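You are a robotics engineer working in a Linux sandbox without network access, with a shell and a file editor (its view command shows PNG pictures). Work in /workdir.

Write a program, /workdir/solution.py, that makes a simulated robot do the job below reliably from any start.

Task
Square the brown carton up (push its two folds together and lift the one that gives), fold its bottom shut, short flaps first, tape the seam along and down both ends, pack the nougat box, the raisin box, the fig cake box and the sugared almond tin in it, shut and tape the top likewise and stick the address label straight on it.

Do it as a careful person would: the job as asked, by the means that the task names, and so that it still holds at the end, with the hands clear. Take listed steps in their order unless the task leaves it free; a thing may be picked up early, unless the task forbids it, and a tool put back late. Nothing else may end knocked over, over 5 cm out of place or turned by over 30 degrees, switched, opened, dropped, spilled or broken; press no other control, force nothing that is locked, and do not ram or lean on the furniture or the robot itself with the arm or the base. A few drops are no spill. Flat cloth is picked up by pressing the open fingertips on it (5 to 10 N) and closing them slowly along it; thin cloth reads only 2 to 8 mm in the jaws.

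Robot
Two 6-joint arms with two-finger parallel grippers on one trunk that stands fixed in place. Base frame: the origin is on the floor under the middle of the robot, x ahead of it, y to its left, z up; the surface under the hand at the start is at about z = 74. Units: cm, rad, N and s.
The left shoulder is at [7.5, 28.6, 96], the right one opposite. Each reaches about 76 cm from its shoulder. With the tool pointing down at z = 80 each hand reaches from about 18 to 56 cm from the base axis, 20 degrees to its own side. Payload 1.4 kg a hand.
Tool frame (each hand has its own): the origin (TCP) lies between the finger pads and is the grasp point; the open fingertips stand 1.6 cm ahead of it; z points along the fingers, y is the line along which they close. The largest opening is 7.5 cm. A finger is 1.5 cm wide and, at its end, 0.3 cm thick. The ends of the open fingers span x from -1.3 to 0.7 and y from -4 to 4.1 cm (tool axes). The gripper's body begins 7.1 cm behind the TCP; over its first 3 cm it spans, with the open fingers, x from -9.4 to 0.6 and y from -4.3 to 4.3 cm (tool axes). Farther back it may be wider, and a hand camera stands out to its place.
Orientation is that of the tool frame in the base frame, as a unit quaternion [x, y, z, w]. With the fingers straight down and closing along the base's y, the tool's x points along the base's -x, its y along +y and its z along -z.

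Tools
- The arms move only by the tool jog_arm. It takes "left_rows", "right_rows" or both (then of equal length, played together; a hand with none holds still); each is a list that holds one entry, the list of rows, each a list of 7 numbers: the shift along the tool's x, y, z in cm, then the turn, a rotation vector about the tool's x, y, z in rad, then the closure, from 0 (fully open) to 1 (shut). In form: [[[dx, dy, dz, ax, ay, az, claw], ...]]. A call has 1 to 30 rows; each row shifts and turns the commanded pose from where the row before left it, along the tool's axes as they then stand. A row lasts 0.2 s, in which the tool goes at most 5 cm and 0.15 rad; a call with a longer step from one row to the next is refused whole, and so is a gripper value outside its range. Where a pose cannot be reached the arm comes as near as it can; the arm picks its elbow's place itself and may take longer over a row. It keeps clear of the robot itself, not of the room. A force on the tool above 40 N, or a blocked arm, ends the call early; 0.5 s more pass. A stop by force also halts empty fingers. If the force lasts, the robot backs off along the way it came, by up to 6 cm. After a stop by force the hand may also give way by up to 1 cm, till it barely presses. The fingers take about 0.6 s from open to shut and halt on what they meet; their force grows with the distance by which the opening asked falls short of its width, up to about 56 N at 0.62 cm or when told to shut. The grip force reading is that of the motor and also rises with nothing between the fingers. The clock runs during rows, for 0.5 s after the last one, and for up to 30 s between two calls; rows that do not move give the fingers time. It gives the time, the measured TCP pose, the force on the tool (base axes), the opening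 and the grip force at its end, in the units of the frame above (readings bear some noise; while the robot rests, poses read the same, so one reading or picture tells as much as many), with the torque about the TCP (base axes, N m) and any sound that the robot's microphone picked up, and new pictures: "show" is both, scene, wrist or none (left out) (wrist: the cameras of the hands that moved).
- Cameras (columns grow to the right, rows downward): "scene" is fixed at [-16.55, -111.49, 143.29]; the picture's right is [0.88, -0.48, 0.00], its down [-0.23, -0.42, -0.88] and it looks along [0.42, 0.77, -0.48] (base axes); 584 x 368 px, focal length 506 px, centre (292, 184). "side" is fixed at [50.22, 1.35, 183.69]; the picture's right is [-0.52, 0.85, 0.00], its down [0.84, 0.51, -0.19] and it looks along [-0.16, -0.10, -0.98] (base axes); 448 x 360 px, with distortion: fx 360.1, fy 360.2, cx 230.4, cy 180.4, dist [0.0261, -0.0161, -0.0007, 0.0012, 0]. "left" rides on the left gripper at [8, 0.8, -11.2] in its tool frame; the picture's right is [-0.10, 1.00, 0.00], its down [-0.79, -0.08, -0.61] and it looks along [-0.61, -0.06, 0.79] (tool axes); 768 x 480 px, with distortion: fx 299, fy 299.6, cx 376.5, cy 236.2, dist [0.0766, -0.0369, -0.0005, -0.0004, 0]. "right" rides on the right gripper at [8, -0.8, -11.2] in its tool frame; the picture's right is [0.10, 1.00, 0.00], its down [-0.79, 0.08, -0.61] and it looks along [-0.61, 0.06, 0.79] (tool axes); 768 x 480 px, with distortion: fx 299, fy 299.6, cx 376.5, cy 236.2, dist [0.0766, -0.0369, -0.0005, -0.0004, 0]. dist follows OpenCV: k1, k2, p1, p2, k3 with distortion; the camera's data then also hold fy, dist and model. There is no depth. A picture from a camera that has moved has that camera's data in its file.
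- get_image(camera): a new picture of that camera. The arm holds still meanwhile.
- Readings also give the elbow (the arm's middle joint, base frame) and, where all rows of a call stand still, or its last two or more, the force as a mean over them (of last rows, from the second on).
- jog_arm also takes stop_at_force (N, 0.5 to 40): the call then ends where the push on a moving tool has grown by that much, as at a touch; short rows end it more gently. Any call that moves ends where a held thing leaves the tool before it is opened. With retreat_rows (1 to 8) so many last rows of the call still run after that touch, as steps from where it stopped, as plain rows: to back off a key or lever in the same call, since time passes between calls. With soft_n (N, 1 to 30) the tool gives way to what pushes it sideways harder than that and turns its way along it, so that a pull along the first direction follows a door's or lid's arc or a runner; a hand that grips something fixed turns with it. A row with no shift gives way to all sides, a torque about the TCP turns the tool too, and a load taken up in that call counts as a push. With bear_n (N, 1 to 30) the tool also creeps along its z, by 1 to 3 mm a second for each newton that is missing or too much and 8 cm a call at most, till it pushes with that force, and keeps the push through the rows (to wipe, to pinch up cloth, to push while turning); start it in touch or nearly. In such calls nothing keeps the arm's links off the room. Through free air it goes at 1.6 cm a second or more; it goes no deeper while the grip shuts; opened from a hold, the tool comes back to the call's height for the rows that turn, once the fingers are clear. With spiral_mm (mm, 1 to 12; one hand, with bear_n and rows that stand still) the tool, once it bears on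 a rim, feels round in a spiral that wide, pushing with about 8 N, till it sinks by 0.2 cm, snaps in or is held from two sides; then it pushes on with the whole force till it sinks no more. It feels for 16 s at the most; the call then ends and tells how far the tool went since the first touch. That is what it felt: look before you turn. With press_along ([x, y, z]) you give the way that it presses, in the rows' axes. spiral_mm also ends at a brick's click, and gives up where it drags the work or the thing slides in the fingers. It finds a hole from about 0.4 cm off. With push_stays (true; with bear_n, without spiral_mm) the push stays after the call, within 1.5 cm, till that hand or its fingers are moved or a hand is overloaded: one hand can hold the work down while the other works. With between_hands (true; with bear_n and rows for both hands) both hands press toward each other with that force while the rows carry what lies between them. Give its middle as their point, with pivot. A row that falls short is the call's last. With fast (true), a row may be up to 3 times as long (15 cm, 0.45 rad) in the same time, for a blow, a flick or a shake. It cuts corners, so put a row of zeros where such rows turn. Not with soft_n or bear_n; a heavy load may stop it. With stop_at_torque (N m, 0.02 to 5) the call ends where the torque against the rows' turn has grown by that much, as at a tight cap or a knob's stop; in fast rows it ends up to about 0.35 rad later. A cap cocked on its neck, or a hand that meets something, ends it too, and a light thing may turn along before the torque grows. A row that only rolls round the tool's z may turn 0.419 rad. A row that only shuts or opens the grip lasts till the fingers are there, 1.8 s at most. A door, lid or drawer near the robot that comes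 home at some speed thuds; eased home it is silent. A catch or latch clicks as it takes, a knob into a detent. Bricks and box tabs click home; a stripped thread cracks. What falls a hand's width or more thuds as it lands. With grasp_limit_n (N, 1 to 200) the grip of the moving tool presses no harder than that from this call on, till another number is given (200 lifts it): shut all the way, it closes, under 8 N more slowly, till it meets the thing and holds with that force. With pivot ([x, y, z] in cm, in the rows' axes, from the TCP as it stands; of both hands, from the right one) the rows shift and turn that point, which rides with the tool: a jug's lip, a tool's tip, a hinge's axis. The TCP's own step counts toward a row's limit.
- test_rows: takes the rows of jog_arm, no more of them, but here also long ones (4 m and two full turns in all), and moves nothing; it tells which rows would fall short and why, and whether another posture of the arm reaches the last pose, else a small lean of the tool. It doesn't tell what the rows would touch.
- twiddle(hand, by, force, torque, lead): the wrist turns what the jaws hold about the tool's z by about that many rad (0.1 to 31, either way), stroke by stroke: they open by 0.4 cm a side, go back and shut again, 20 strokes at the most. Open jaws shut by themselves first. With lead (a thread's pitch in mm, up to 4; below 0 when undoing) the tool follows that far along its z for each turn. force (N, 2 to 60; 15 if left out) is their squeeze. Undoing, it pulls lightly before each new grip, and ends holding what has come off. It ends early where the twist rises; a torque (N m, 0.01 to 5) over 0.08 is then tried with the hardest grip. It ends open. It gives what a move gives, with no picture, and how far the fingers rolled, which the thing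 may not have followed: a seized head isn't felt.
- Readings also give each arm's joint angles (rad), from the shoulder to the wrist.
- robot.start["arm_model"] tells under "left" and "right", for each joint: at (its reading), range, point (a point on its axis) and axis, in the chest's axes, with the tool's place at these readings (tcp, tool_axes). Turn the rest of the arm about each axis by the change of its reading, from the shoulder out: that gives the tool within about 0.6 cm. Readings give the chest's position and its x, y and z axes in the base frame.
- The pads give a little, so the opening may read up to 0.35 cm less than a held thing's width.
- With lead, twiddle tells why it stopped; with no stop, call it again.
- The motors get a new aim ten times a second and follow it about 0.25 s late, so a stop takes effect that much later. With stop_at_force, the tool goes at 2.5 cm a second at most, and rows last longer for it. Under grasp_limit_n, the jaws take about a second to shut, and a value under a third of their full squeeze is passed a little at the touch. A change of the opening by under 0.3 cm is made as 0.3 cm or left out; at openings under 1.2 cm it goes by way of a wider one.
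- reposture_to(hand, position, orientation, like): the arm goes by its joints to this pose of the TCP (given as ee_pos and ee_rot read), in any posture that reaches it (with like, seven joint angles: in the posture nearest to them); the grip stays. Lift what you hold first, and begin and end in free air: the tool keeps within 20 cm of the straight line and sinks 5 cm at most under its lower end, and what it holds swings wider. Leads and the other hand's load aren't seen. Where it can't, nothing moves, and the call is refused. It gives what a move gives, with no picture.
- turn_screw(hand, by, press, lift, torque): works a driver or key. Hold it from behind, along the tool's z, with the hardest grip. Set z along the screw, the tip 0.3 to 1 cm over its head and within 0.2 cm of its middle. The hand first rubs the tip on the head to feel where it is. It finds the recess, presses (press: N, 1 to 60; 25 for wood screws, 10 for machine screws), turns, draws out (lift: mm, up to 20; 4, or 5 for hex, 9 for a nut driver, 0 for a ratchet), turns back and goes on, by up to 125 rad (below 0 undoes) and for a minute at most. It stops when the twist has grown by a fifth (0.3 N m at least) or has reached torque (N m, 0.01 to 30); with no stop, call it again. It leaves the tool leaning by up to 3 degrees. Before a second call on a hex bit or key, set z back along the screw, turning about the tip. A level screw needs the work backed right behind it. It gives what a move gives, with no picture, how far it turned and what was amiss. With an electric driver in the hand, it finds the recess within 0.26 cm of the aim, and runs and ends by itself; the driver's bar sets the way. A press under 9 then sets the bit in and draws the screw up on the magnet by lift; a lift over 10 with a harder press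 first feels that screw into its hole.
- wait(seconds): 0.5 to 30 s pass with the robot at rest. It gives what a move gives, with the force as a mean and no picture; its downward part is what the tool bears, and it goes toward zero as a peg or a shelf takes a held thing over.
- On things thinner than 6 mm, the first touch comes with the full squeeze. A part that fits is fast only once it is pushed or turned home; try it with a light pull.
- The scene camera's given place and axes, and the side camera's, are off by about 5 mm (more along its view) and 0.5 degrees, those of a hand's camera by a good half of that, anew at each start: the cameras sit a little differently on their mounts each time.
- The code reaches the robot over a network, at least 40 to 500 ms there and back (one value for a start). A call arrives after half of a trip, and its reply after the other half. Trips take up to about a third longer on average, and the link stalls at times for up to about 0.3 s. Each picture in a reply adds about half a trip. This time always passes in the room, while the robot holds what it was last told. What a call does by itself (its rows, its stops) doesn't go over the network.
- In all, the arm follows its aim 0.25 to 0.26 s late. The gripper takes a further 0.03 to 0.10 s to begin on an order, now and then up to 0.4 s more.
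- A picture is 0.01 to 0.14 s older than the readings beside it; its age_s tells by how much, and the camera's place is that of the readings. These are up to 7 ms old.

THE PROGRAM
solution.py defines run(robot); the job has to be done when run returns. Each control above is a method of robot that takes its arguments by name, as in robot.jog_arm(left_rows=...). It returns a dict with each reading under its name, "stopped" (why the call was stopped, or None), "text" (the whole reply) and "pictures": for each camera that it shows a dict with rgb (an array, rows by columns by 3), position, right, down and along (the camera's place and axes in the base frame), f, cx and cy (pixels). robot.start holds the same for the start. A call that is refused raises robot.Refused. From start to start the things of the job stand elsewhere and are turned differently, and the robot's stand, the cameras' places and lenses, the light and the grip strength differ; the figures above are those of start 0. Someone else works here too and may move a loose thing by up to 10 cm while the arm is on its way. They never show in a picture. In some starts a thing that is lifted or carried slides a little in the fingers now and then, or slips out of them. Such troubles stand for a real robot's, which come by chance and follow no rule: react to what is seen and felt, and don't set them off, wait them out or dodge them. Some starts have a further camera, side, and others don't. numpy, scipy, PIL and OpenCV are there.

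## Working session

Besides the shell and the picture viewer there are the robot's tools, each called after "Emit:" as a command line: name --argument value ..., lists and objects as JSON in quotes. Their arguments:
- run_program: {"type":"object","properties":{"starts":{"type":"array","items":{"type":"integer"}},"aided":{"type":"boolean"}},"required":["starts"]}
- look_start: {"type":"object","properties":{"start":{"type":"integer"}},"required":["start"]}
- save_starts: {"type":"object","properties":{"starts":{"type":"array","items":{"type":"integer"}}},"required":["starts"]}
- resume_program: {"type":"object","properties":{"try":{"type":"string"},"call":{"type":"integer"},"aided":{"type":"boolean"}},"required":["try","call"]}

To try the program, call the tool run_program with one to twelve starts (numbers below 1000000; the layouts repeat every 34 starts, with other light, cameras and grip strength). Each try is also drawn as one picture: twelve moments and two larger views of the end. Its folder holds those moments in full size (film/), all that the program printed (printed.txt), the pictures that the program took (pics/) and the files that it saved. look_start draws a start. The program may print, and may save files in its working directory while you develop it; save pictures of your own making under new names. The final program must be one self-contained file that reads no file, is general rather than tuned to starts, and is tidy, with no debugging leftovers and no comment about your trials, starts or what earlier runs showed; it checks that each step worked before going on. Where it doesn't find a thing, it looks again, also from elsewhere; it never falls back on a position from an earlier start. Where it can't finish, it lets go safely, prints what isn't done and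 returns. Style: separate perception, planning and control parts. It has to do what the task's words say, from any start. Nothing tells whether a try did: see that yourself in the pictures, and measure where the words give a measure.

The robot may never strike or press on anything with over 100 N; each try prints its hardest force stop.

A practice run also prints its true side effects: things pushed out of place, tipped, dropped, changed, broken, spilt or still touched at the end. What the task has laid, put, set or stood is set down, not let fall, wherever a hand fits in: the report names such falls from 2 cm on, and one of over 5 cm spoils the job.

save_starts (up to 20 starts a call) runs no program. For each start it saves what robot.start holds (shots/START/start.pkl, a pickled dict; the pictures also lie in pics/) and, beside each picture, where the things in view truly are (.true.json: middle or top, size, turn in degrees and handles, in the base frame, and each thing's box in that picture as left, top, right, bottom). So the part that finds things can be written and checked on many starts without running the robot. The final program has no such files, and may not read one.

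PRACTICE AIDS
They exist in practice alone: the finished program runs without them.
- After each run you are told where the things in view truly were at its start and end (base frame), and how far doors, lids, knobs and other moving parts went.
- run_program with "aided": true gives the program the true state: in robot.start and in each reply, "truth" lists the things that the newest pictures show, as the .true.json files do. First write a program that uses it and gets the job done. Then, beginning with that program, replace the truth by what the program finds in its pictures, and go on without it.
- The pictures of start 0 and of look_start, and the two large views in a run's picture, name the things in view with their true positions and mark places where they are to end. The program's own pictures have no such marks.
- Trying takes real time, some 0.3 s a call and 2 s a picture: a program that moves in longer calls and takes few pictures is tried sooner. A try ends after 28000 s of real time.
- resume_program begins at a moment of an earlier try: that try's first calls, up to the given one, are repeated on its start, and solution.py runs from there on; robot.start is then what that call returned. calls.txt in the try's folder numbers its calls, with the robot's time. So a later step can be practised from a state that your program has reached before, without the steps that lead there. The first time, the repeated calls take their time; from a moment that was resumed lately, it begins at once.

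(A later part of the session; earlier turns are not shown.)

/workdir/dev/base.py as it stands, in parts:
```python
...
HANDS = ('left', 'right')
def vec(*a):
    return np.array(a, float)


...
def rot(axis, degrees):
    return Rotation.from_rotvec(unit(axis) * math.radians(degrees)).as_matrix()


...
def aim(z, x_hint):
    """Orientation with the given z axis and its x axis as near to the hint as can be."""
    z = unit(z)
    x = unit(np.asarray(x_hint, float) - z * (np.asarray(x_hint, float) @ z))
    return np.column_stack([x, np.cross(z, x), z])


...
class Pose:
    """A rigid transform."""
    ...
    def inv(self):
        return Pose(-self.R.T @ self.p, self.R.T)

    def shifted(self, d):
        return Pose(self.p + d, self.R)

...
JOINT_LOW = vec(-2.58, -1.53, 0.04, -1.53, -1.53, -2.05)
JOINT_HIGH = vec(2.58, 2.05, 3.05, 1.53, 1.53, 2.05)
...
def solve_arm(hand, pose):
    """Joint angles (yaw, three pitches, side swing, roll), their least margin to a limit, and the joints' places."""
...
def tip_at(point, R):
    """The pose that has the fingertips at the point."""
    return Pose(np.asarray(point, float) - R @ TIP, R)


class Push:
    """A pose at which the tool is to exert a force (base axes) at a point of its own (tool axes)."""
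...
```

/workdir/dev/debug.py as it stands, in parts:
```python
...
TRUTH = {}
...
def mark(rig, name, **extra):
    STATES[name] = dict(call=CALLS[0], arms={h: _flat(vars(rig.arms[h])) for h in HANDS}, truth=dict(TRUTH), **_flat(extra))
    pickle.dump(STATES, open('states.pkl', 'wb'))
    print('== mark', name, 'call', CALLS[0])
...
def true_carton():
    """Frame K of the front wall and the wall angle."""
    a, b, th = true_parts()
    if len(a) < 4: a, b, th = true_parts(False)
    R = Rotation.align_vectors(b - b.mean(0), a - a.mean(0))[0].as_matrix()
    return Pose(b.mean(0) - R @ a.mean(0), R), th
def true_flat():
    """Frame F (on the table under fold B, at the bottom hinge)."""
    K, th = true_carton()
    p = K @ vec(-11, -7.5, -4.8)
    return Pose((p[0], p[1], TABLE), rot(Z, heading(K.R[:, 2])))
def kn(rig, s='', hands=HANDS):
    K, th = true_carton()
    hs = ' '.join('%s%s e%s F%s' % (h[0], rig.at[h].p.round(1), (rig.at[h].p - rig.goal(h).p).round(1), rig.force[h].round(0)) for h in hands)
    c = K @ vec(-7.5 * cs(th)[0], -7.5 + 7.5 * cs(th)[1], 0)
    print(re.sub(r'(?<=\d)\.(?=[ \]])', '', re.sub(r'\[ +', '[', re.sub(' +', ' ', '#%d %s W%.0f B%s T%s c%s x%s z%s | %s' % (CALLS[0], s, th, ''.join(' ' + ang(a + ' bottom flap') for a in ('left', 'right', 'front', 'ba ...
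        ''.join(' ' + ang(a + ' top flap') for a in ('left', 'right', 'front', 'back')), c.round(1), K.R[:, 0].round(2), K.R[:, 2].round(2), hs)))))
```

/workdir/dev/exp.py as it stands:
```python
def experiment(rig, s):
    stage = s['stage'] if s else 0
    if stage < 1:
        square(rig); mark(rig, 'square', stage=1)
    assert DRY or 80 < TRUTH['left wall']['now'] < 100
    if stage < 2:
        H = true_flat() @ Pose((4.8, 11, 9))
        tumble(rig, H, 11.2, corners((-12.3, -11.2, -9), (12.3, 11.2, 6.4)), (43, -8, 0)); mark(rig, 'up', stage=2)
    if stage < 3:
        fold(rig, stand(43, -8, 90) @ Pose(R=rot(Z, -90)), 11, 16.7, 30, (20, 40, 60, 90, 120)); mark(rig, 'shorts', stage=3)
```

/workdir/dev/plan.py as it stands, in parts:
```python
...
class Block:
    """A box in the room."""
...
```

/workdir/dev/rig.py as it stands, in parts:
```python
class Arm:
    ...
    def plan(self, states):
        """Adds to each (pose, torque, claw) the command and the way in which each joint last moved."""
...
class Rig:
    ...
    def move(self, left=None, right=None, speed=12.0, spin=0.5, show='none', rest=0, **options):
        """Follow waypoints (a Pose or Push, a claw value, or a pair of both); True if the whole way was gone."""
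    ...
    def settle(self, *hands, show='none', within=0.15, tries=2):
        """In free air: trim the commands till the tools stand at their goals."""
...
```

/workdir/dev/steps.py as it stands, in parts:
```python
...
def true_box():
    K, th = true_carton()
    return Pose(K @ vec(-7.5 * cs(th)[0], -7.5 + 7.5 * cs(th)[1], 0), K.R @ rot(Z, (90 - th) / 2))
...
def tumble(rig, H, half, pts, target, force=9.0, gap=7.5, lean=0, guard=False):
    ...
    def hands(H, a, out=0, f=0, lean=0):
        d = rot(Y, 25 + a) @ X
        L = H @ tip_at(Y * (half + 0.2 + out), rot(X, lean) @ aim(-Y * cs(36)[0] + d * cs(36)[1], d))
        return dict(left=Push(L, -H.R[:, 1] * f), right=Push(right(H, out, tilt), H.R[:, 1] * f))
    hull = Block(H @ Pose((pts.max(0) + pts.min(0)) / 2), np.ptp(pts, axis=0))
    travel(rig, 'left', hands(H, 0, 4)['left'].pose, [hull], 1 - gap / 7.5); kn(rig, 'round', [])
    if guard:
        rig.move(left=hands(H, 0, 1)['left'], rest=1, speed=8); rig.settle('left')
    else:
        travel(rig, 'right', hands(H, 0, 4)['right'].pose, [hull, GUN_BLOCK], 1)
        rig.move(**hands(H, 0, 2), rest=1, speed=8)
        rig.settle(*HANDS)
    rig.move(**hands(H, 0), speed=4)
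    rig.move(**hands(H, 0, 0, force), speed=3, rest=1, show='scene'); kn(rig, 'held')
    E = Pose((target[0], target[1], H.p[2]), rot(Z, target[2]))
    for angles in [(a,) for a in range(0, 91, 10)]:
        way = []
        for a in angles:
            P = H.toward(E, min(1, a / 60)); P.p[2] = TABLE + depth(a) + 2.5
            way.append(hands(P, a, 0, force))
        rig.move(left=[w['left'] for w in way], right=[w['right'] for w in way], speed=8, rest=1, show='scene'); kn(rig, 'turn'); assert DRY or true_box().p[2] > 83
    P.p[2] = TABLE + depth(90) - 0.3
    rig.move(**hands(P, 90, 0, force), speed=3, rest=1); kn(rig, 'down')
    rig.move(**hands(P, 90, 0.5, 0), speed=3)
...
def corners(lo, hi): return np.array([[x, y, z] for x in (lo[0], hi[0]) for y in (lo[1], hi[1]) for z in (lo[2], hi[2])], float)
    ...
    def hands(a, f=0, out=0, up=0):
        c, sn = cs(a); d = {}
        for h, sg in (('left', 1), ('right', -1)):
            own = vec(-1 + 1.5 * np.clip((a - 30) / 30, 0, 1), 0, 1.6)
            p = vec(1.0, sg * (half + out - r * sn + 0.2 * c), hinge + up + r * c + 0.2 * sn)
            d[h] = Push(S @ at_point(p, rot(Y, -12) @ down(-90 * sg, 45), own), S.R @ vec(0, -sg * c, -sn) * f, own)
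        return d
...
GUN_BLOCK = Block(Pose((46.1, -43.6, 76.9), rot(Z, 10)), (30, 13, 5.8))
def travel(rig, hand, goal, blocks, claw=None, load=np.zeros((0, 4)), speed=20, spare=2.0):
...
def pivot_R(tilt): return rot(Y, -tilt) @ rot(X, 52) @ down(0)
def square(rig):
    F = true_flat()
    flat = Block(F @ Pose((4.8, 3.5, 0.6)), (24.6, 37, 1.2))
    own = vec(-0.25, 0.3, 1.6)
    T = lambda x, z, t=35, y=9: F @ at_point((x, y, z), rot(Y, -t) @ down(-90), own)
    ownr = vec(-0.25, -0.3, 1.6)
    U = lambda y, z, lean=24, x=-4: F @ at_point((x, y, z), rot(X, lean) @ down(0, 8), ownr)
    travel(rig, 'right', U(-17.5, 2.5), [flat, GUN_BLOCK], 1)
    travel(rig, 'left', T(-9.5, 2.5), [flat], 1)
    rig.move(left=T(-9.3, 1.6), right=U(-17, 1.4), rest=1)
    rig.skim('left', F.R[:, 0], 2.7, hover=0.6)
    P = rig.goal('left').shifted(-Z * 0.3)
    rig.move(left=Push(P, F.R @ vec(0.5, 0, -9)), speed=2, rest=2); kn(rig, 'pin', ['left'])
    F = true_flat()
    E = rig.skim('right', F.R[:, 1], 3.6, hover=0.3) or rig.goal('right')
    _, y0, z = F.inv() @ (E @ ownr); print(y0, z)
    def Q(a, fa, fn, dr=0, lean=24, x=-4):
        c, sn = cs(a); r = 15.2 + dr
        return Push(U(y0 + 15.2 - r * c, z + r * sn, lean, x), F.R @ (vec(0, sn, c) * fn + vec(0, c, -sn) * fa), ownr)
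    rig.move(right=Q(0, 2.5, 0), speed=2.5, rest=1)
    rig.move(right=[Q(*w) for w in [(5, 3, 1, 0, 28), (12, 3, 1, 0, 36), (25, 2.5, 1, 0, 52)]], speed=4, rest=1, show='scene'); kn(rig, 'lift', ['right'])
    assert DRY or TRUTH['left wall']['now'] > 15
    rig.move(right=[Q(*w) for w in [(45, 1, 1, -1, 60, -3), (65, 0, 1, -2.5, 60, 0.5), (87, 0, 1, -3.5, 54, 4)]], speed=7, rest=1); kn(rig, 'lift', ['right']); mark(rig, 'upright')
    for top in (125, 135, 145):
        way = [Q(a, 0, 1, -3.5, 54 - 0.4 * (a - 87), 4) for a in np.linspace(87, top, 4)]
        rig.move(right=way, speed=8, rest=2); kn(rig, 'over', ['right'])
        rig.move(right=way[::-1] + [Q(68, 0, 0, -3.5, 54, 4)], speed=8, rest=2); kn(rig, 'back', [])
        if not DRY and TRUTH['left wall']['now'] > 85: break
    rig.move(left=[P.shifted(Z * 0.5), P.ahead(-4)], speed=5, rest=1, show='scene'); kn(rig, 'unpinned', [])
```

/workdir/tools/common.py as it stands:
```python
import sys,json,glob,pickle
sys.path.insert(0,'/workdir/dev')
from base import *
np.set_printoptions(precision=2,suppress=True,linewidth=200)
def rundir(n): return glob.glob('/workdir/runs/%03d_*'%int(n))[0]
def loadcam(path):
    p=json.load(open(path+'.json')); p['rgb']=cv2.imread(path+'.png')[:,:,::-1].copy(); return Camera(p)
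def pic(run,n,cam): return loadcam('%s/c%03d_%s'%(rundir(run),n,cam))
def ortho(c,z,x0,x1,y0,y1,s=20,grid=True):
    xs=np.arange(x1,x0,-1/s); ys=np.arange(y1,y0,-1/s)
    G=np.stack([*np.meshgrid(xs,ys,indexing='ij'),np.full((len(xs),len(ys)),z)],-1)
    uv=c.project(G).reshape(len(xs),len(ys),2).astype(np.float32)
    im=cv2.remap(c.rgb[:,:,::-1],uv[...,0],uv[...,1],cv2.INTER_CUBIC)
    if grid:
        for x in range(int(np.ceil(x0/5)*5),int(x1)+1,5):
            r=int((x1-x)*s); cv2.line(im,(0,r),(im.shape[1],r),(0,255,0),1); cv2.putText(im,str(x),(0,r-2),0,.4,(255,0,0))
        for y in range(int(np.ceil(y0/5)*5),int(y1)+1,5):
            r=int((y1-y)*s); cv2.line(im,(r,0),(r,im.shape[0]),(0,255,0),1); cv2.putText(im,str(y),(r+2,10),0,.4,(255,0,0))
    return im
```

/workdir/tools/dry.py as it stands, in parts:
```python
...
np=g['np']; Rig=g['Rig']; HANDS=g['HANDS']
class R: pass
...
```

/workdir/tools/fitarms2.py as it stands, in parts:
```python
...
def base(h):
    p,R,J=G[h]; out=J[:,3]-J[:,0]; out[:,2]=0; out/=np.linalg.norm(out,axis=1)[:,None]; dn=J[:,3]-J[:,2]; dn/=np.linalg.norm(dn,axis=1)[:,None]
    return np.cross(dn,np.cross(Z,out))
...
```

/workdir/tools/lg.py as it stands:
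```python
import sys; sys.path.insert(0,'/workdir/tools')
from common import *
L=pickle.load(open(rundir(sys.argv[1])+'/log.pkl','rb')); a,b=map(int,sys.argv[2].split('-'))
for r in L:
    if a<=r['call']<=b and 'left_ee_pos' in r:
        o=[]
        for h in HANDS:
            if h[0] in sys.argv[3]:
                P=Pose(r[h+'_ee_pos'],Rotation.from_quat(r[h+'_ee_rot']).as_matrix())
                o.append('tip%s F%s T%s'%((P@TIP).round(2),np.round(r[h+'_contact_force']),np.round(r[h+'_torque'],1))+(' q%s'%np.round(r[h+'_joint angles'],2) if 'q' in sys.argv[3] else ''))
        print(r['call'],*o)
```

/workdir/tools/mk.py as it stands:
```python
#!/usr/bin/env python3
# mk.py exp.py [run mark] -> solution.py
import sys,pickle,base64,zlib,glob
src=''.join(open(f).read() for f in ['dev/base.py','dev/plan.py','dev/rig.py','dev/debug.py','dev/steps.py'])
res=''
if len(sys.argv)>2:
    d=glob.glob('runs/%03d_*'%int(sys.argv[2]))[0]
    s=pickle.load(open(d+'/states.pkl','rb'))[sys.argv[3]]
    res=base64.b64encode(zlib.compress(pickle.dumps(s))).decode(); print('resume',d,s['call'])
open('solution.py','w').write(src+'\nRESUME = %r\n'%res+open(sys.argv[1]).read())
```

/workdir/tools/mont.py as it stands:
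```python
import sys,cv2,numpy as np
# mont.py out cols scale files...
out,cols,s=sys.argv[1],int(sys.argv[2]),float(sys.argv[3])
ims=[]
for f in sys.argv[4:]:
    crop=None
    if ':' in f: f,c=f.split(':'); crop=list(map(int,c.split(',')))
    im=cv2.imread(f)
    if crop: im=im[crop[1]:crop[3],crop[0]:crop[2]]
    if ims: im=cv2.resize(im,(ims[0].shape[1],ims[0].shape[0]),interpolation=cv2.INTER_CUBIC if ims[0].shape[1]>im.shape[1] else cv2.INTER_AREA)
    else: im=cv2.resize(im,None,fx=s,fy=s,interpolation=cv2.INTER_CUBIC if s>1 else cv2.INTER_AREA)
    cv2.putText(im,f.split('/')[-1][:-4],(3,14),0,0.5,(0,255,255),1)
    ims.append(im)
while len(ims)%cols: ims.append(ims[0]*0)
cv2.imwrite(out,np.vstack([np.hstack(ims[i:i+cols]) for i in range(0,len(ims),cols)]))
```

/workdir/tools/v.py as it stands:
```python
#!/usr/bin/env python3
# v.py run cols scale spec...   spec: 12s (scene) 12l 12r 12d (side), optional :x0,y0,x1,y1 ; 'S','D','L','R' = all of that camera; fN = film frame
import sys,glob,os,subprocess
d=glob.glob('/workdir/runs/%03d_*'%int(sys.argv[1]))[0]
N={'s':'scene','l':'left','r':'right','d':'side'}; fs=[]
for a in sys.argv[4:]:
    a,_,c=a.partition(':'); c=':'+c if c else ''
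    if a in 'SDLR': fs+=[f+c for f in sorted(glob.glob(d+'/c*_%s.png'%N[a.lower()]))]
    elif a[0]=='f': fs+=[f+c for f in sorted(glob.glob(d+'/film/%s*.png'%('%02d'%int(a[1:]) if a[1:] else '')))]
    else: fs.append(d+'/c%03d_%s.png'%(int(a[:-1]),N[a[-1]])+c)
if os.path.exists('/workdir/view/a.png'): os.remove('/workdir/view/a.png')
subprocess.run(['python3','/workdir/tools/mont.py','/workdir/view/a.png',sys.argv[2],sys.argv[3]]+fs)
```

Emit:
resume_program --try "043_start8" --call 53 --aided true

```text
start 8: the program ran to its end; ended at 104 s after 13 calls; force stops 0; side effects: none; picture: runs/045_start8/film.png
truly, at the start (base frame, cm): brown carton middle [44.7, -4.5, 74.2], turned -90.0 degrees; nougat box middle [39.6, 37.1, 75.2], turned -98.0 degrees; brown carton inside top [40.5, -4.5, 81.8], turned -90.0 degrees; raisin box middle [32.9, 23.4, 75.8], turned 22.0 degrees; fig cake box middle [29.1, 12.1, 75.5], turned 95.0 degrees; sugared almond tin middle [50.3, 34.2, 76.9], turned -42.0 degrees; address label middle [55.2, 23.0, 81.5], turned -90.0 degrees; brown carton front bottom flap middle [36.1, -4.5, 74.2], turned to 0.0 degrees (shut 90.0, open 0.0); brown carton left bottom flap middle [36.5, -1.0, 74.8], turned to 0.0 degrees (shut 90.0, open 0.0); brown carton back bottom flap middle [36.1, -19.5, 75.1], turned to 0.0 degrees (shut 90.0, open 0.0); brown carton left wall middle [44.7, -1.0, 74.8], turned to 2.0 degrees (shut 90.0, open 0.0); brown carton right bottom flap middle [36.5, -23.0, 74.4], turned to -0.0 degrees (shut 90.0, open 0.0); label feeder middle [57.8, 23.0, 77.7], turned -90.0 degrees; brown carton back wall middle [44.7, -19.5, 75.1], turned to 178.0 degrees (shut 90.0, open 0.0); brown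 carton right wall middle [44.7, -23.0, 74.4], turned to 2.0 degrees (shut 90.0, open 0.0); brown carton left top flap middle [52.9, -1.0, 74.8], turned to 0.0 degrees (shut 90.0, open 0.0)
truly, at the end (base frame, cm): brown carton middle [45.0, -2.9, 74.2], turned -92.0 degrees; nougat box middle [39.6, 37.1, 75.2], turned -98.0 degrees; brown carton inside top [40.8, -2.7, 81.8], turned -92.0 degrees; raisin box middle [32.9, 23.4, 75.8], turned 22.0 degrees; fig cake box middle [29.1, 12.1, 75.5], turned 95.0 degrees; sugared almond tin middle [50.3, 34.2, 76.9], turned -42.0 degrees; address label middle [55.2, 23.0, 81.5], turned -90.0 degrees; brown carton back wall middle [44.9, -6.4, 89.1], turned to 103.7 degrees (shut 90.0, open 0.0); brown carton back bottom flap middle [36.3, -6.1, 89.1], turned to -0.2 degrees (shut 90.0, open 0.0); brown carton right wall middle [44.5, -15.9, 81.6], turned to 76.3 degrees (shut 90.0, open 0.0); brown carton left wall middle [45.4, 6.5, 81.7], turned to 76.3 degrees (shut 90.0, open 0.0); brown carton right bottom flap middle [36.3, -15.4, 81.6], turned to 1.4 degrees (shut 90.0, open 0.0); brown carton left bottom flap middle [37.2, 6.8, 81.7], turned to 0.1 degrees (shut 90.0, open 0.0); brown carton back top flap middle [53.5, -6.8, 89.1], turned to 0.2 degrees (shut 90.0, open 0.0); brown carton right top flap middle [52.8, -16.2, 81.6], turned to -0.0 degrees (shut 90.0, open 0.0); brown carton left top flap middle [53.7, 6.2, 81.7], turned to 0.0 degrees (shut 90.0, open 0.0)
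truly, parts that move: brown carton front bottom flap turns from 90 (shut) to 0 (open) degrees: 0 at the start, 0 to 0 on the way, -0 at the end; brown carton left bottom flap turns from 90 (shut) to 0 (open) degrees: 0 at the start, 0 to 0.1 on the way, 0.1 at the end; brown carton back bottom flap turns from 90 (shut) to 0 (open) degrees: 0 at the start, -0.4 to 0 on the way, -0.2 at the end; brown carton left wall turns from 90 (shut) to 0 (open) degrees: 2 at the start, 2 to 90 on the way, 76.3 at the end; brown carton right bottom flap turns from 90 (shut) to 0 (open) degrees: -0 at the start, -0 to 1.4 on the way, 1.4 at the end; brown carton back wall turns from 90 (shut) to 0 (open) degrees: 178 at the start, 90 to 178 on the way, 103.7 at the end; brown carton right wall turns from 90 (shut) to 0 (open) degrees: 2 at the start, 2 to 90 on the way, 76.3 at the end; brown carton left top flap turns from 90 (shut) to 0 (open) degrees: 0 at the start, 0 to 0 on the way, 0 at the end
#54 round W86 B 0 1 -0~ -0 T 0 -0 1~ 0~ c[46.3 -4.4 81.9] x[0.02 1 0 ] z[1 -0.02 -0 ] | 
#60 held W88 B 0 1 -0~ -0 T 0 -0 1~ 0 c[46.2 -4.7 81.9] x[0.02 1 0 ] z[1 -0.02 -0 ] | l[45.6 7.5 83.2] e[-0.3 -0.4 -0.1] F[1 8 -0] r[44.6 -17.3 84.3] e[0 0.5 0.4] F[0 -8 0]
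#61 turn W90 B 0 1 -0~ -0 T 0 -0 1~ 0 c[46 -4.7 84.4] x[0.04 1 0.02] z[1 -0.04 0 ] | l[45.5 7.5 85.9] e[-0.3 -0.4 0.1] F[2 8 -2] r[44.3 -17.3 86.5] e[-0.3 0.5 0.1] F[-1 -8 -2]
#62 turn W76 B 0 1 -0~ -0 T 0 -0 1~ 0 c[45.8 -5.2 84.1] x[0.02 0.98 -0.2 ] z[1 -0.02 -0 ] | l[44.9 6.6 88.3] e[-0.5 -0.7 0.4] F[-1 6 -1] r[44.4 -17.6 89.1] e[0.2 0.6 0.7] F[-0 -6 -0]
#63 turn W53 B 0 1 -0~ -0 T 0 -0 1~ 0 c[46.1 -5.6 86.4] x[-0.04 0.9 -0.43] z[1 0.04 0 ] | l[43.5 4 91.8] e[-1.3 -2.8 2.1] F[1 1 -1] r[43.6 -17.2 91.1] e[-0.3 1.6 1 ] F[-0 -2 -1]
#64 turn W52 B 0 1 -0~ -0 T 0 -0 1~ 0 c[45.6 -5.4 86.7] x[-0.04 0.89 -0.45] z[1 0.04 -0 ] | l[42.9 3.3 93 ] e[-1.5 -3.1 2 ] F[-1 1 -0] r[43.1 -17.2 92.6] e[-0.5 2.1 1.2] F[-0 -1 -2]
#65 turn W65 B 0 1 -0~ -0 T 0 -0 1~ 0 c[45.9 -4.5 85.5] x[-0.07 0.94 -0.33] z[1 0.08 0.01] | l[42.8 2.6 94.3] e[-1 -3.3 2.3] F[-1 2 1] r[42.6 -17.6 93.5] e[-0.6 2.2 1.2] F[-1 -1 -0]
#66 turn W76 B 0 1 -0~ -0 T 0 -0 1~ 0 c[45 -4.7 81.7] x[0.04 1 0 ] z[1 -0.04 0 ] | l[42.4 2 94.5] e[-1 -3.3 2.1] F[-2 0 -0] r[42.2 -17.6 94.2] e[-0.7 2.7 1.6] F[1 1 -2]
Traceback (most recent call last):
  File "solution.py", line 572, in run
    experiment(rig, restore(rig))
    ~~~~~~~~~~^^^^^^^^^^^^^^^^^^^
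  File "solution.py", line 766, in experiment
    tumble(rig, H, 11.2, corners((-12.3, -11.2, -9), (12.3, 11.2, 6.4)), (43, -8, 0)); mark(rig, 'up', stage=2)
    ~~~~~~^^^^^^^^^^^^^^^^^^^^^^^^^^^^^^^^^^^^^^^^^^^^^^^^^^^^^^^^^^^^^^^^^^^^^^^^^^^
  File "solution.py", line 666, in tumble
    rig.move(left=[w['left'] for w in way], right=[w['right'] for w in way], speed=8, rest=1, show='scene'); kn(rig, 'turn'); assert DRY or true_box().p[2] > 83
                                                                                                                                     ^^^^^^^^^^^^^^^^^^^^^^^^^^^
AssertionError
```

```bash
cd /workdir; python3 tools/v.py 45 3 2.2 61s:220,110,420,290 62s:220,110,420,290 63s:220,110,420,290; python3 tools/lg.py 45 60-63 lq
```

```text
60 tip[46.12  5.98 82.92] F[ 1.  8. -0.] T[0.  0.  0.1] q[ 0.36  0.7   0.    2.51 -1.31  0.89 -1.4 ]
61 tip[46.08  5.98 85.62] F[ 2.  8. -2.] T[-0.  -0.   0.1] q[ 0.36  0.58  0.    2.53 -1.21  0.89 -1.4 ]
62 tip[45.35  5.1  87.87] F[-1.  6. -1.] T[ 0.2 -0.  -0.1] q[ 0.38  0.37  0.    2.48 -0.85  0.89 -1.35]
63 tip[43.78  2.47 91.37] F[ 1.  1. -1.] T[ 0.1 -0.1 -0. ] q[ 0.42  0.24  0.    2.37 -0.54  0.8  -1.27]
```

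View /workdir/view/a.png

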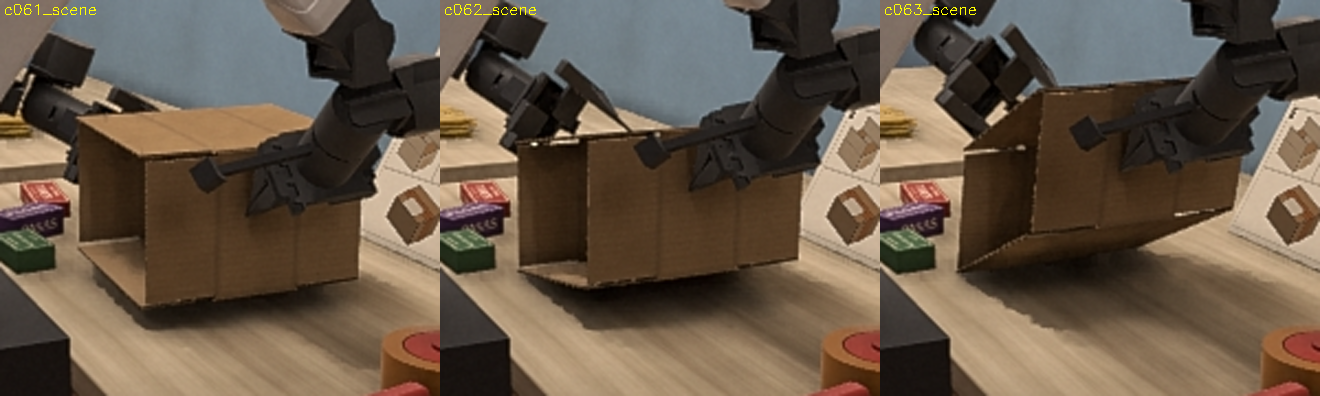

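```bash
cd /workdir; cat > /tmp/t.py <<'E'
exec(open('/workdir/dev/base.py').read()); exec(open('/workdir/dev/plan.py').read())
np.set_printoptions(precision=2,suppress=True,linewidth=200)
def cs(a): return math.cos(math.radians(a)), math.sin(math.radians(a))
for flip in (1,-1):
  for lam in (10,20,28,36,45):
    o=[]
    for d0 in (0,15,25):
      ms=[]
      for a,p in ((0,(45,6,83)),(0,(45,6,86)),(45,(43,4,92)),(90,(42,3,89)),(90,(42,3,86))):
        d=rot(Y,d0+a)@X
        P=tip_at(vec(*p),aim(-Y*cs(lam)[0]+d*cs(lam)[1],d*flip))
        q,m,_=solve_arm('left',P); ms.append((m,a,q))
      m,a,q=min(ms,key=lambda t:t[0]); o.append('d0 %d m%.2f a%d j%d'%(d0,m,a,1+np.argmin(np.minimum(q-JOINT_LOW,JOINT_HIGH-q))))
    print(flip,lam,o)
E
python3 /tmp/t.py
```

```text
1 10 ['d0 0 m-0.29 a0 j4', 'd0 15 m-0.10 a0 j4', 'd0 25 m0.05 a0 j4']
1 20 ['d0 0 m-0.39 a0 j4', 'd0 15 m-0.13 a0 j4', 'd0 25 m0.08 a0 j4']
1 28 ['d0 0 m-0.46 a0 j4', 'd0 15 m-0.15 a0 j4', 'd0 25 m0.10 a0 j4']
1 36 ['d0 0 m-0.50 a0 j4', 'd0 15 m-0.16 a0 j4', 'd0 25 m0.12 a0 j4']
1 45 ['d0 0 m-0.52 a0 j4', 'd0 15 m-0.14 a0 j4', 'd0 25 m0.17 a0 j4']
-1 10 ['d0 0 m-0.45 a90 j6', 'd0 15 m-0.62 a90 j6', 'd0 25 m-0.75 a90 j6']
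-1 20 ['d0 0 m-0.12 a90 j6', 'd0 15 m-0.18 a90 j6', 'd0 25 m-0.21 a90 j6']
-1 28 ['d0 0 m-0.21 a0 j4', 'd0 15 m-0.03 a90 j6', 'd0 25 m-0.03 a90 j6']
-1 36 ['d0 0 m-0.30 a0 j4', 'd0 15 m0.01 a0 j4', 'd0 25 m0.05 a90 j6']
-1 45 ['d0 0 m-0.39 a0 j4', 'd0 15 m-0.05 a0 j4', 'd0 25 m0.10 a90 j6']
```

```bash
cd /workdir; python3 - <<'E'
s=open('dev/steps.py').read()
s=s.replace("aim(-Y * cs(36)[0] + d * cs(36)[1], d))","aim(-Y * cs(22)[0] + d * cs(22)[1], d))")
s=s.replace("speed=8, rest=1, show='scene'); kn(rig, 'turn')","speed=8, rest=1, show='both' if a < 15 else 'scene'); kn(rig, 'turn')")
s=s.replace("range(0, 91, 10)","range(0, 91, 15)")
open('dev/steps.py','w').write(s)
E
python3 tools/mk.py dev/exp.py 43 square; python3 tools/dry.py 8
```

```text
resume runs/043_start8 53
travel left margin 0.25 [-0.09  0.76  2.45 -1.28 -1.11 -1.5 ] room [-0.29 -1.84]
== mark up call 68
== mark folded11 call 76
== mark shorts call 77
dry time 50 s, calls 77
```

Emit:
resume_program --try "043_start8" --call 53 --aided true

```text
start 8: the program ran to its end; ended at 102 s after 12 calls; force stops 0; side effects: none; picture: runs/046_start8/film.png
truly, at the start (base frame, cm): brown carton middle [44.7, -4.5, 74.2], turned -90.0 degrees; nougat box middle [39.6, 37.1, 75.2], turned -98.0 degrees; brown carton inside top [40.5, -4.5, 81.8], turned -90.0 degrees; raisin box middle [32.9, 23.4, 75.8], turned 22.0 degrees; fig cake box middle [29.1, 12.1, 75.5], turned 95.0 degrees; sugared almond tin middle [50.3, 34.2, 76.9], turned -42.0 degrees; address label middle [55.2, 23.0, 81.5], turned -90.0 degrees; brown carton front bottom flap middle [36.1, -4.5, 74.2], turned to 0.0 degrees (shut 90.0, open 0.0); brown carton left bottom flap middle [36.5, -1.0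, 74.8], turned to 0.0 degrees (shut 90.0, open 0.0); brown carton back bottom flap middle [36.1, -19.5, 75.1], turned to 0.0 degrees (shut 90.0, open 0.0); brown carton left wall middle [44.7, -1.0, 74.8], turned to 2.0 degrees (shut 90.0, open 0.0); brown carton right bottom flap middle [36.5, -23.0, 74.4], turned to -0.0 degrees (shut 90.0, open 0.0); label feeder middle [57.8, 23.0, 77.7], turned -90.0 degrees; brown carton back wall middle [44.7, -19.5, 75.1], turned to 178.0 degrees (shut 90.0, open 0.0); brown carton right wall middle [44.7, -23.0, 74.4], turned to 2.0 degrees (shut 90.0, open 0.0); brown carton left top flap middle [52.9, -1.0, 74.8], turned to 0.0 degrees (shut 90.0, open 0.0)
truly, at the end (base frame, cm): brown carton middle [40.5, -3.3, 74.2], turned -81.0 degrees; nougat box middle [39.6, 37.1, 75.2], turned -98.0 degrees; brown carton inside top [36.3, -4.0, 81.8], turned -81.0 degrees; raisin box middle [32.9, 23.4, 75.8], turned 22.0 degrees; fig cake box middle [29.1, 12.1, 75.5], turned 95.0 degrees; sugared almond tin middle [50.3, 34.2, 76.9], turned -42.0 degrees; address label middle [55.2, 23.0, 81.5], turned -90.0 degrees; brown carton back wall middle [41.1, -7.2, 89.0], turned to 105.5 degrees (shut 90.0, open 0.0); brown carton left wall middle [39.0, 5.8, 81.6], turned to 74.5 degrees (shut 90.0, open 0.0); brown carton right wall middle [42.6, -16.3, 81.5], turned to 74.5 degrees (shut 90.0, open 0.0); brown carton back top flap middle [49.6, -5.9, 89.0], turned to 0.1 degrees (shut 90.0, open 0.0); brown carton left top flap middle [47.2, 7.1, 81.6], turned to 0.0 degrees (shut 90.0, open 0.0); brown carton back bottom flap middle [32.6, -8.6, 89.0], turned to -0.4 degrees (shut 90.0, open 0.0); brown carton right bottom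 flap middle [34.4, -17.5, 81.6], turned to 1.3 degrees (shut 90.0, open 0.0); brown carton left bottom flap middle [30.9, 4.5, 81.6], turned to 0.1 degrees (shut 90.0, open 0.0); brown carton right top flap middle [50.7, -15.0, 81.5], turned to -0.0 degrees (shut 90.0, open 0.0)
truly, parts that move: brown carton front bottom flap turns from 90 (shut) to 0 (open) degrees: 0 at the start, 0 to 0 on the way, -0 at the end; brown carton left bottom flap turns from 90 (shut) to 0 (open) degrees: 0 at the start, 0 to 0.1 on the way, 0.1 at the end; brown carton back bottom flap turns from 90 (shut) to 0 (open) degrees: 0 at the start, -0.7 to 0 on the way, -0.4 at the end; brown carton left wall turns from 90 (shut) to 0 (open) degrees: 2 at the start, 2 to 89.7 on the way, 74.5 at the end; brown carton right bottom flap turns from 90 (shut) to 0 (open) degrees: -0 at the start, -0 to 1.4 on the way, 1.3 at the end; brown carton back wall turns from 90 (shut) to 0 (open) degrees: 178 at the start, 90.3 to 178 on the way, 105.5 at the end; brown carton right wall turns from 90 (shut) to 0 (open) degrees: 2 at the start, 2 to 89.7 on the way, 74.5 at the end; brown carton left top flap turns from 90 (shut) to 0 (open) degrees: 0 at the start, 0 to 0 on the way, 0 at the end
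travel left margin 0.30 [-0.12  0.77  2.42 -1.23 -1.13 -1.51] room [-0.93 -1.84]
#54 round W85 B 0 1 -0~ -1 T 0 -0 1~ 0~ c[46.5 -4.7 81.9] x[0 1 0] z[1 -0 -0] | 
#60 held W90 B 0 1 -0~ -1 T 0 -0 1~ 0 c[46 -4.6 81.9] x[0.04 1 0 ] z[1 -0.04 0 ] | l[46.1 7.7 83.8] e[-0.1 -0.3 0.7] F[0 9 4] r[44.7 -17.2 84.2] e[0.2 0.5 0.3] F[0 -7 0]
#61 turn W84 B 0 1 -0~ -1 T 0 -0 2 0 c[45.2 -4.6 83.4] x[0.01 1 -0.07] z[1 -0.01 -0.08] | l[45.2 7.6 84.7] e[-1 -0.3 -1 ] F[2 7 -2] r[44.4 -17.2 86.6] e[-0.1 0.5 0.1] F[-1 -8 -0]
#62 turn W83 B 0 1 -0~ -1 T 0 -0 2~ 0 c[44.2 -5.5 86.2] x[-0.04 1 -0.06] z[0.93 0.01 -0.36] | l[44.2 6.8 87.4] e[-1.2 -0.4 -1.2] F[0 8 -2] r[44.2 -18.1 89.5] e[0.1 0.4 0.2] F[-1 -7 -1]
#63 turn W58 B 0 1 -0~ -0 T 0 -0 2~ 0 c[42.2 -5.7 86 ] x[-0.18 0.91 -0.38] z[0.98 0.19 0 ] | l[42 4.3 90.6] e[-2.5 -2.2 -0.2] F[-1 2 -1] r[43.4 -17.8 92.4] e[-0.1 1.4 1 ] F[1 -1 -1]
#64 turn W56 B 0 1 -0~ -0 T 0 -0 2~ 0 c[41.2 -5.7 86.3] x[-0.18 0.9 -0.41] z[0.98 0.2 -0 ] | l[41.7 3.4 92.4] e[-2.1 -2.3 0.5] F[-0 2 -0] r[42.6 -17.9 93.6] e[-0.4 2.1 1.1] F[1 -1 -1]
#65 turn W74 B 0 1 -0~ -0 T 0 -0 2~ 0 c[40.8 -5.3 81.6] x[-0.16 0.99 0 ] z[0.99 0.16 0 ] | l[41.3 2.5 92.7] e[-1.6 -2.4 0.7] F[-0 0 0] r[42 -18.3 93.9] e[-0.6 2.5 1.3] F[-0 0 -1]
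Traceback (most recent call last):
  File "solution.py", line 572, in run
    experiment(rig, restore(rig))
    ~~~~~~~~~~^^^^^^^^^^^^^^^^^^^
  File "solution.py", line 766, in experiment
    tumble(rig, H, 11.2, corners((-12.3, -11.2, -9), (12.3, 11.2, 6.4)), (43, -8, 0)); mark(rig, 'up', stage=2)
    ~~~~~~^^^^^^^^^^^^^^^^^^^^^^^^^^^^^^^^^^^^^^^^^^^^^^^^^^^^^^^^^^^^^^^^^^^^^^^^^^^
  File "solution.py", line 666, in tumble
    rig.move(left=[w['left'] for w in way], right=[w['right'] for w in way], speed=8, rest=1, show='both' if a < 15 else 'scene'); kn(rig, 'turn'); assert DRY or true_box().p[2] > 83
                                                                                                                                                           ^^^^^^^^^^^^^^^^^^^^^^^^^^^
AssertionError
```

```bash
cd /workdir; python3 tools/v.py 46 3 0.8 61l 62s:100,50,500,330 63s:100,50,500,330
```

```text
(no output)
```

View /workdir/view/a.png

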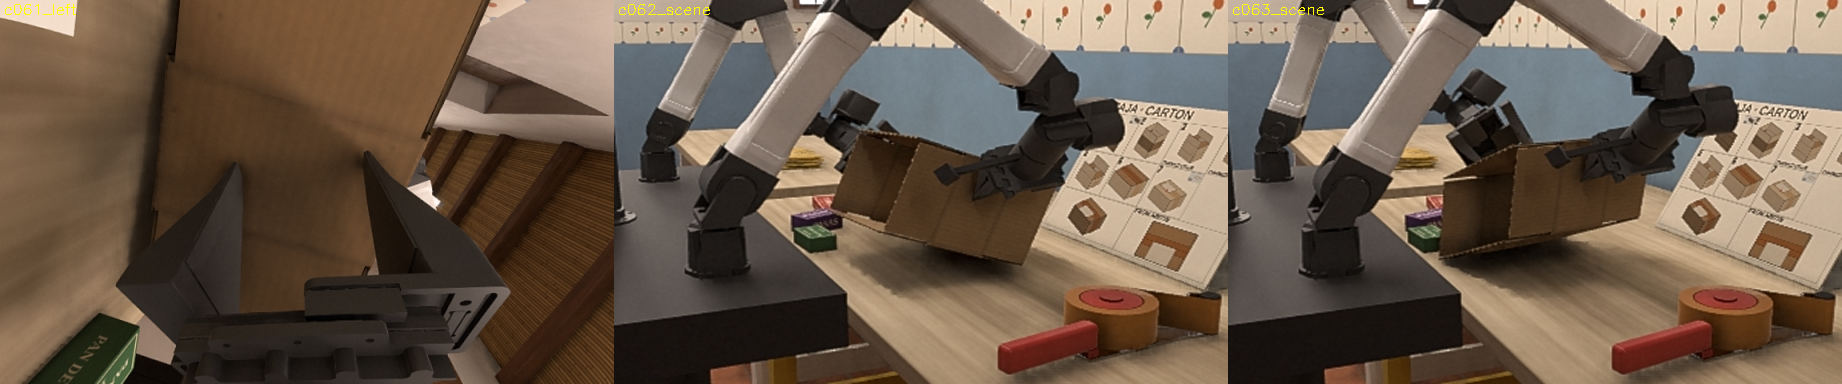

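```bash
cd /workdir; python3 - <<'E'
s=open('dev/steps.py').read()
s=s.replace("for top in (125, 135, 145):","for top in (138, 138):").replace("rig.move(right=way, speed=8, rest=2); kn(rig, 'over', ['right'])","rig.move(right=way, speed=8, rest=10); kn(rig, 'over', ['right'])")
s=s.replace("way[::-1] + [Q(68, 0, 0, -3.5, 54, 4)]","[Q(a, 0, 0, -3.5, 54 - 0.4 * (a - 87), 4) for a in (125, 105, 87, 68)]")
s=s.replace("speed=8, rest=1, show='both' if a < 15 else 'scene'); kn(rig, 'turn')","speed=8, rest=1, show='scene'); kn(rig, 'turn')")
s=s.replace("aim(-Y * cs(22)[0] + d * cs(22)[1], d))","aim(-Y * cs(27)[0] + d * cs(27)[1], d))")
s=s.replace("""        rig.move(**hands(H, 0, 2), rest=1""","""        rig.move(**hands(H, 0, 2), rest=1""")
open('dev/steps.py','w').write(s)
s=open('dev/exp.py').read()
s=s.replace("80 < TRUTH","70 < TRUTH")
open('dev/exp.py','w').write(s)
E
python3 tools/mk.py dev/exp.py; python3 tools/dry.py 8
```

```text
travel right margin 0.98 [-0.32  0.52  2.07  0.54  0.44  0.28] room [11.17 -1.26]
travel left margin 0.96 [-1.25  0.82  1.65  0.45  0.57 -0.39] room [14.12 -0.37]
-15.200000000000001 1.4000000000000057
== mark upright call 9
== mark square call 14
DRY #20 tumble:659 experiment:766 left margin 0.06 [-0.35  0.76  2.53 -1.47 -0.91 -1.38] trunk 7.3
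== mark up call 30
== mark folded11 call 38
== mark shorts call 39
dry time 93 s, calls 39
```

Emit:
run_program --starts '[42]' --aided true

```text
start 42: the program ran to its end; ended at 115 s after 62 calls; force stops 0; side effects: none; picture: runs/047_start42/film.png
truly, at the start (base frame, cm): brown carton middle [44.7, -4.5, 74.2], turned -90.0 degrees; nougat box middle [39.6, 37.1, 75.2], turned -98.0 degrees; brown carton inside top [40.5, -4.5, 81.8], turned -90.0 degrees; raisin box middle [32.9, 23.4, 75.8], turned 22.0 degrees; fig cake box middle [29.1, 12.1, 75.5], turned 95.0 degrees; sugared almond tin middle [50.3, 34.2, 76.9], turned -42.0 degrees; address label middle [55.2, 23.0, 81.5], turned -90.0 degrees; brown carton front bottom flap middle [36.1, -4.5, 74.2], turned to 0.0 degrees (shut 90.0, open 0.0); brown carton left bottom flap middle [36.5, -1.0, 74.8], turned to 0.0 degrees (shut 90.0, open 0.0); brown carton back bottom flap middle [36.1, -19.5, 75.1], turned to 0.0 degrees (shut 90.0, open 0.0); brown carton left wall middle [44.7, -1.0, 74.8], turned to 2.0 degrees (shut 90.0, open 0.0); brown carton right bottom flap middle [36.5, -23.0, 74.4], turned to -0.0 degrees (shut 90.0, open 0.0); brown carton back wall middle [44.7, -19.5, 75.1], turned to 178.0 degrees (shut 90.0, open 0.0); brown carton right wall middle [44.7, -23.0, 74.4], turned to 2.0 degrees (shut 90.0, open 0.0); label feeder middle [57.8, 23.0, 77.7], turned -90.0 degrees; brown carton left top flap middle [52.9, -1.0, 74.8], turned to 0.0 degrees (shut 90.0, open 0.0)
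truly, at the end (base frame, cm): brown carton middle [43.6, -2.4, 74.2], turned -85.0 degrees; nougat box middle [39.6, 37.1, 75.2], turned -98.0 degrees; brown carton inside top [39.4, -2.8, 81.8], turned -85.0 degrees; raisin box middle [32.9, 23.4, 75.8], turned 22.0 degrees; fig cake box middle [29.1, 12.1, 75.5], turned 95.0 degrees; sugared almond tin middle [50.3, 34.2, 76.9], turned -42.0 degrees; address label middle [55.2, 23.0, 81.5], turned -90.0 degrees; brown carton back wall middle [43.9, -5.8, 89.1], turned to 103.4 degrees (shut 90.0, open 0.0); brown carton left wall middle [42.7, 7.0, 81.7], turned to 76.6 degrees (shut 90.0, open 0.0); brown carton right wall middle [44.8, -15.2, 81.6], turned to 76.6 degrees (shut 90.0, open 0.0); brown carton back bottom flap middle [35.3, -6.6, 89.2], turned to -0.3 degrees (shut 90.0, open 0.0); brown carton back top flap middle [52.5, -5.0, 89.1], turned to 0.1 degrees (shut 90.0, open 0.0); brown carton right bottom flap middle [36.6, -15.9, 81.6], turned to 1.3 degrees (shut 90.0, open 0.0); brown carton left bottom flap middle [34.5, 6.2, 81.7], turned to 0.2 degrees (shut 90.0, open 0.0); brown carton left top flap middle [50.9, 7.8, 81.7], turned to 0.0 degrees (shut 90.0, open 0.0); brown carton right top flap middle [53.0, -14.5, 81.6], turned to -0.0 degrees (shut 90.0, open 0.0)
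truly, parts that move: brown carton front bottom flap turns from 90 (shut) to 0 (open) degrees: 0 at the start, -1 to 0 on the way, -0 at the end; brown carton left bottom flap turns from 90 (shut) to 0 (open) degrees: 0 at the start, 0 to 0.2 on the way, 0.2 at the end; brown carton back bottom flap turns from 90 (shut) to 0 (open) degrees: 0 at the start, -0.6 to 0 on the way, -0.3 at the end; brown carton left wall turns from 90 (shut) to 0 (open) degrees: 2 at the start, 2 to 135 on the way, 76.6 at the end; brown carton right bottom flap turns from 90 (shut) to 0 (open) degrees: -0 at the start, -0.1 to 2.2 on the way, 1.3 at the end; brown carton back wall turns from 90 (shut) to 0 (open) degrees: 178 at the start, 45 to 178 on the way, 103.4 at the end; brown carton right wall turns from 90 (shut) to 0 (open) degrees: 2 at the start, 2 to 89.9 on the way, 76.6 at the end; brown carton left top flap turns from 90 (shut) to 0 (open) degrees: 0 at the start, 0 to 0 on the way, 0 at the end
0~ 1 0 c[46.6 -4.5 81.9] x[0.01 1 -0 ] z[1 -0.01 -0.01] | r[44.2 -17.8 87 ] e[-0 -0.2 -0.1] F[-1 -0 -0]
== mark upright call 45
#46 over W135 B 0 1 -0 -1 T 0 -0~ 1 0 c[46.7 1.5 79.6] x[0.01 1 -0 ] z[1 -0.01 -0 ] | r[44.9 -7.9 84.1] e[0.1 -0.1 0.6] F[-2 -3 3]
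#47 back W84 B 0 1 -0 -1 T 0~ -0~ 1 0 c[46.6 -4.7 81.8] x[0.01 1 -0 ] z[1 -0.01 0 ] | 
#48 over W135 B 0 1 -0 -1 T 0 -0~ 1 0 c[46.7 1.5 79.6] x[0.01 1 -0 ] z[1 -0.01 -0 ] | r[44.7 -7.9 84.1] e[-0.1 -0.1 0.5] F[-1 -3 3]
#49 back W89 B 0 1 -0 -1 T 0~ -0~ 1 0 c[46.6 -3.9 81.9] x[0.01 1 0 ] z[1 -0.01 -0 ] | 
#50 unpinned W89 B 0 1 -0 -1 T 0~ -0 1~ 0 c[46.6 -3.9 81.9] x[0.01 1 -0 ] z[1 -0.01 -0 ] | 
== mark square call 50
travel left margin 0.22 [-0.13  0.73  2.5  -1.31 -0.99 -1.48] room [-0.01 -0.81]
#52 round W89 B 0 1 -0~ -1 T 0 -0 1~ 0~ c[46.6 -3.9 81.9] x[0.01 1 0 ] z[1 -0.01 -0 ] | 
#58 held W90 B 0 1 -0~ -1 T 0 -0 1~ 0 c[46.6 -3.8 81.9] x[0.01 1 0 ] z[1 -0.01 0 ] | l[46.2 8.6 83.6] e[-0.1 -0.5 0.4] F[-1 7 3] r[46.1 -16.2 84.3] e[0.1 0.4 0.4] F[1 -8 0]
#59 turn W86 B 0 1 -0~ -1 T 0 -0 1~ 0 c[46 -3.7 83.5] x[-0.01 1 -0.05] z[1 0.01 -0.07] | l[45.6 8.6 84.8] e[-0.7 -0.4 -0.9] F[2 6 -2] r[45.9 -16.2 86.5] e[-0.1 0.4 0.1] F[0 -7 -1]
#60 turn W56 B 0 1 -0~ -0 T 0 -0 1~ 0 c[44.6 -4.5 85.8] x[-0.1 0.93 -0.36] z[1 0.09 -0.03] | l[44 6.1 89 ] e[-1.4 -1.9 0.3] F[0 3 -1] r[45.1 -16.4 90.4] e[-0 1.2 1.1] F[-1 -3 -0]
#61 turn W49 B 0 1 -0~ -0 T 0 -0 1~ 0 c[43.6 -4.7 86.8] x[-0.08 0.89 -0.46] z[1 0.09 -0 ] | l[42.8 4.3 92 ] e[-1.8 -2.7 1.2] F[-0 2 -0] r[43.8 -16.4 92.5] e[-0.5 2.3 1.1] F[1 -0 -1]
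#62 turn W77 B 0 1 -0~ -0 T 0 -0 1~ 0 c[43.7 -4.1 81.7] x[-0.09 1 0 ] z[1 0.09 -0 ] | l[42.4 3 93.5] e[-1.3 -2.9 1.4] F[-2 1 -1] r[43 -17.3 94 ] e[-0.4 2.4 1.5] F[1 -1 0]
Traceback (most recent call last):
  File "solution.py", line 572, in run
    experiment(rig, restore(rig))
    ~~~~~~~~~~^^^^^^^^^^^^^^^^^^^
  File "solution.py", line 766, in experiment
    tumble(rig, H, 11.2, corners((-12.3, -11.2, -9), (12.3, 11.2, 6.4)), (43, -8, 0)); mark(rig, 'up', stage=2)
    ~~~~~~^^^^^^^^^^^^^^^^^^^^^^^^^^^^^^^^^^^^^^^^^^^^^^^^^^^^^^^^^^^^^^^^^^^^^^^^^^^
  File "solution.py", line 666, in tumble
    rig.move(left=[w['left'] for w in way], right=[w['right'] for w in way], speed=8, rest=1, show='scene'); kn(rig, 'turn'); assert DRY or true_box().p[2] > 83
                                                                                                                                     ^^^^^^^^^^^^^^^^^^^^^^^^^^^
AssertionError
```

```bash
cd /workdir; cat > dev/exp2.py <<'E'
def experiment(rig, s):
    H = true_flat() @ Pose((4.8, 11, 7.7)); half = 11.2; force = 9
    pts = corners((-12.3, -11.2, -7.7), (12.3, 11.2, 7.7))
    def hands(H, a, out=0, f=0):
        d = rot(Y, 30 + a) @ X
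        L = H @ tip_at(Y * (half + 0.2 + out), aim(-Y * cs(27)[0] + d * cs(27)[1], d))
        return dict(left=Push(L, -H.R[:, 1] * f), right=Push(H @ tip_at(-Y * (half + 0.3 + out), pivot_R(10)), H.R[:, 1] * f))
    hull = Block(H, np.ptp(pts, axis=0))
    travel(rig, 'left', hands(H, 0, 3)['left'].pose, [hull], 0)
    travel(rig, 'right', hands(H, 0, 4)['right'].pose, [hull, GUN_BLOCK], 1)
    rig.move(**hands(H, 0, 2), rest=1, speed=8); rig.settle(*HANDS)
    rig.move(**hands(H, 0), speed=4)
    def rep(s):
        K, th = true_carton(); d = vec(-cs(th)[0], cs(th)[1], 0); n = vec(cs(th)[1], cs(th)[0], 0)
        o = []
        for h, x, ys in (('left', 11, (-3.9, 3.9)), ('right', -11, (0,))):
            W = K @ Pose(vec(x, -7.5, 0) + 7.5 * d, np.column_stack([d, Z, np.cross(d, Z)]))
            o += [(W.inv() @ (rig.at[h] @ vec(-0.25, y, 1.6))).round(1) for y in ys]
        print(s, 'W%.0f' % th, 'pitch %.0f roll %.0f' % (-math.degrees(math.asin(K.R[2, 2])), math.degrees(math.asin(K.R[2, 0]))), *o, rig.force['left'].round(0), rig.force['right'].round(0), 'hand %.0f' % math.degrees(math.asin(abs(rig.at['left'].R[0, 1]))))
    rig.move(**hands(H, 0, 0, force), speed=3, rest=1, show='scene'); rep('held'); mark(rig, 'held')
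    for up in (2, 4, 6, 8, 8):
        rig.move(**hands(H.shifted(Z * up), 0, 0, force), speed=4, rest=3, show='scene'); rep('up')
    for a in range(4, 41, 4):
        rig.move(**hands(H.shifted(Z * 8), a, 0, force), speed=4, spin=0.2, rest=1, show='scene'); rep('a%d' % a)
        if true_box().p[2] < 85: break
E
python3 tools/mk.py dev/exp2.py 47 square; python3 tools/dry.py 8 | grep -v W
```

```text
resume runs/047_start42 50
travel left margin 0.30 [-0.16  0.74  2.47 -1.23 -0.96 -1.44] room [-0.01 -1.06]
== mark held call 56
dry time 31 s, calls 62
```

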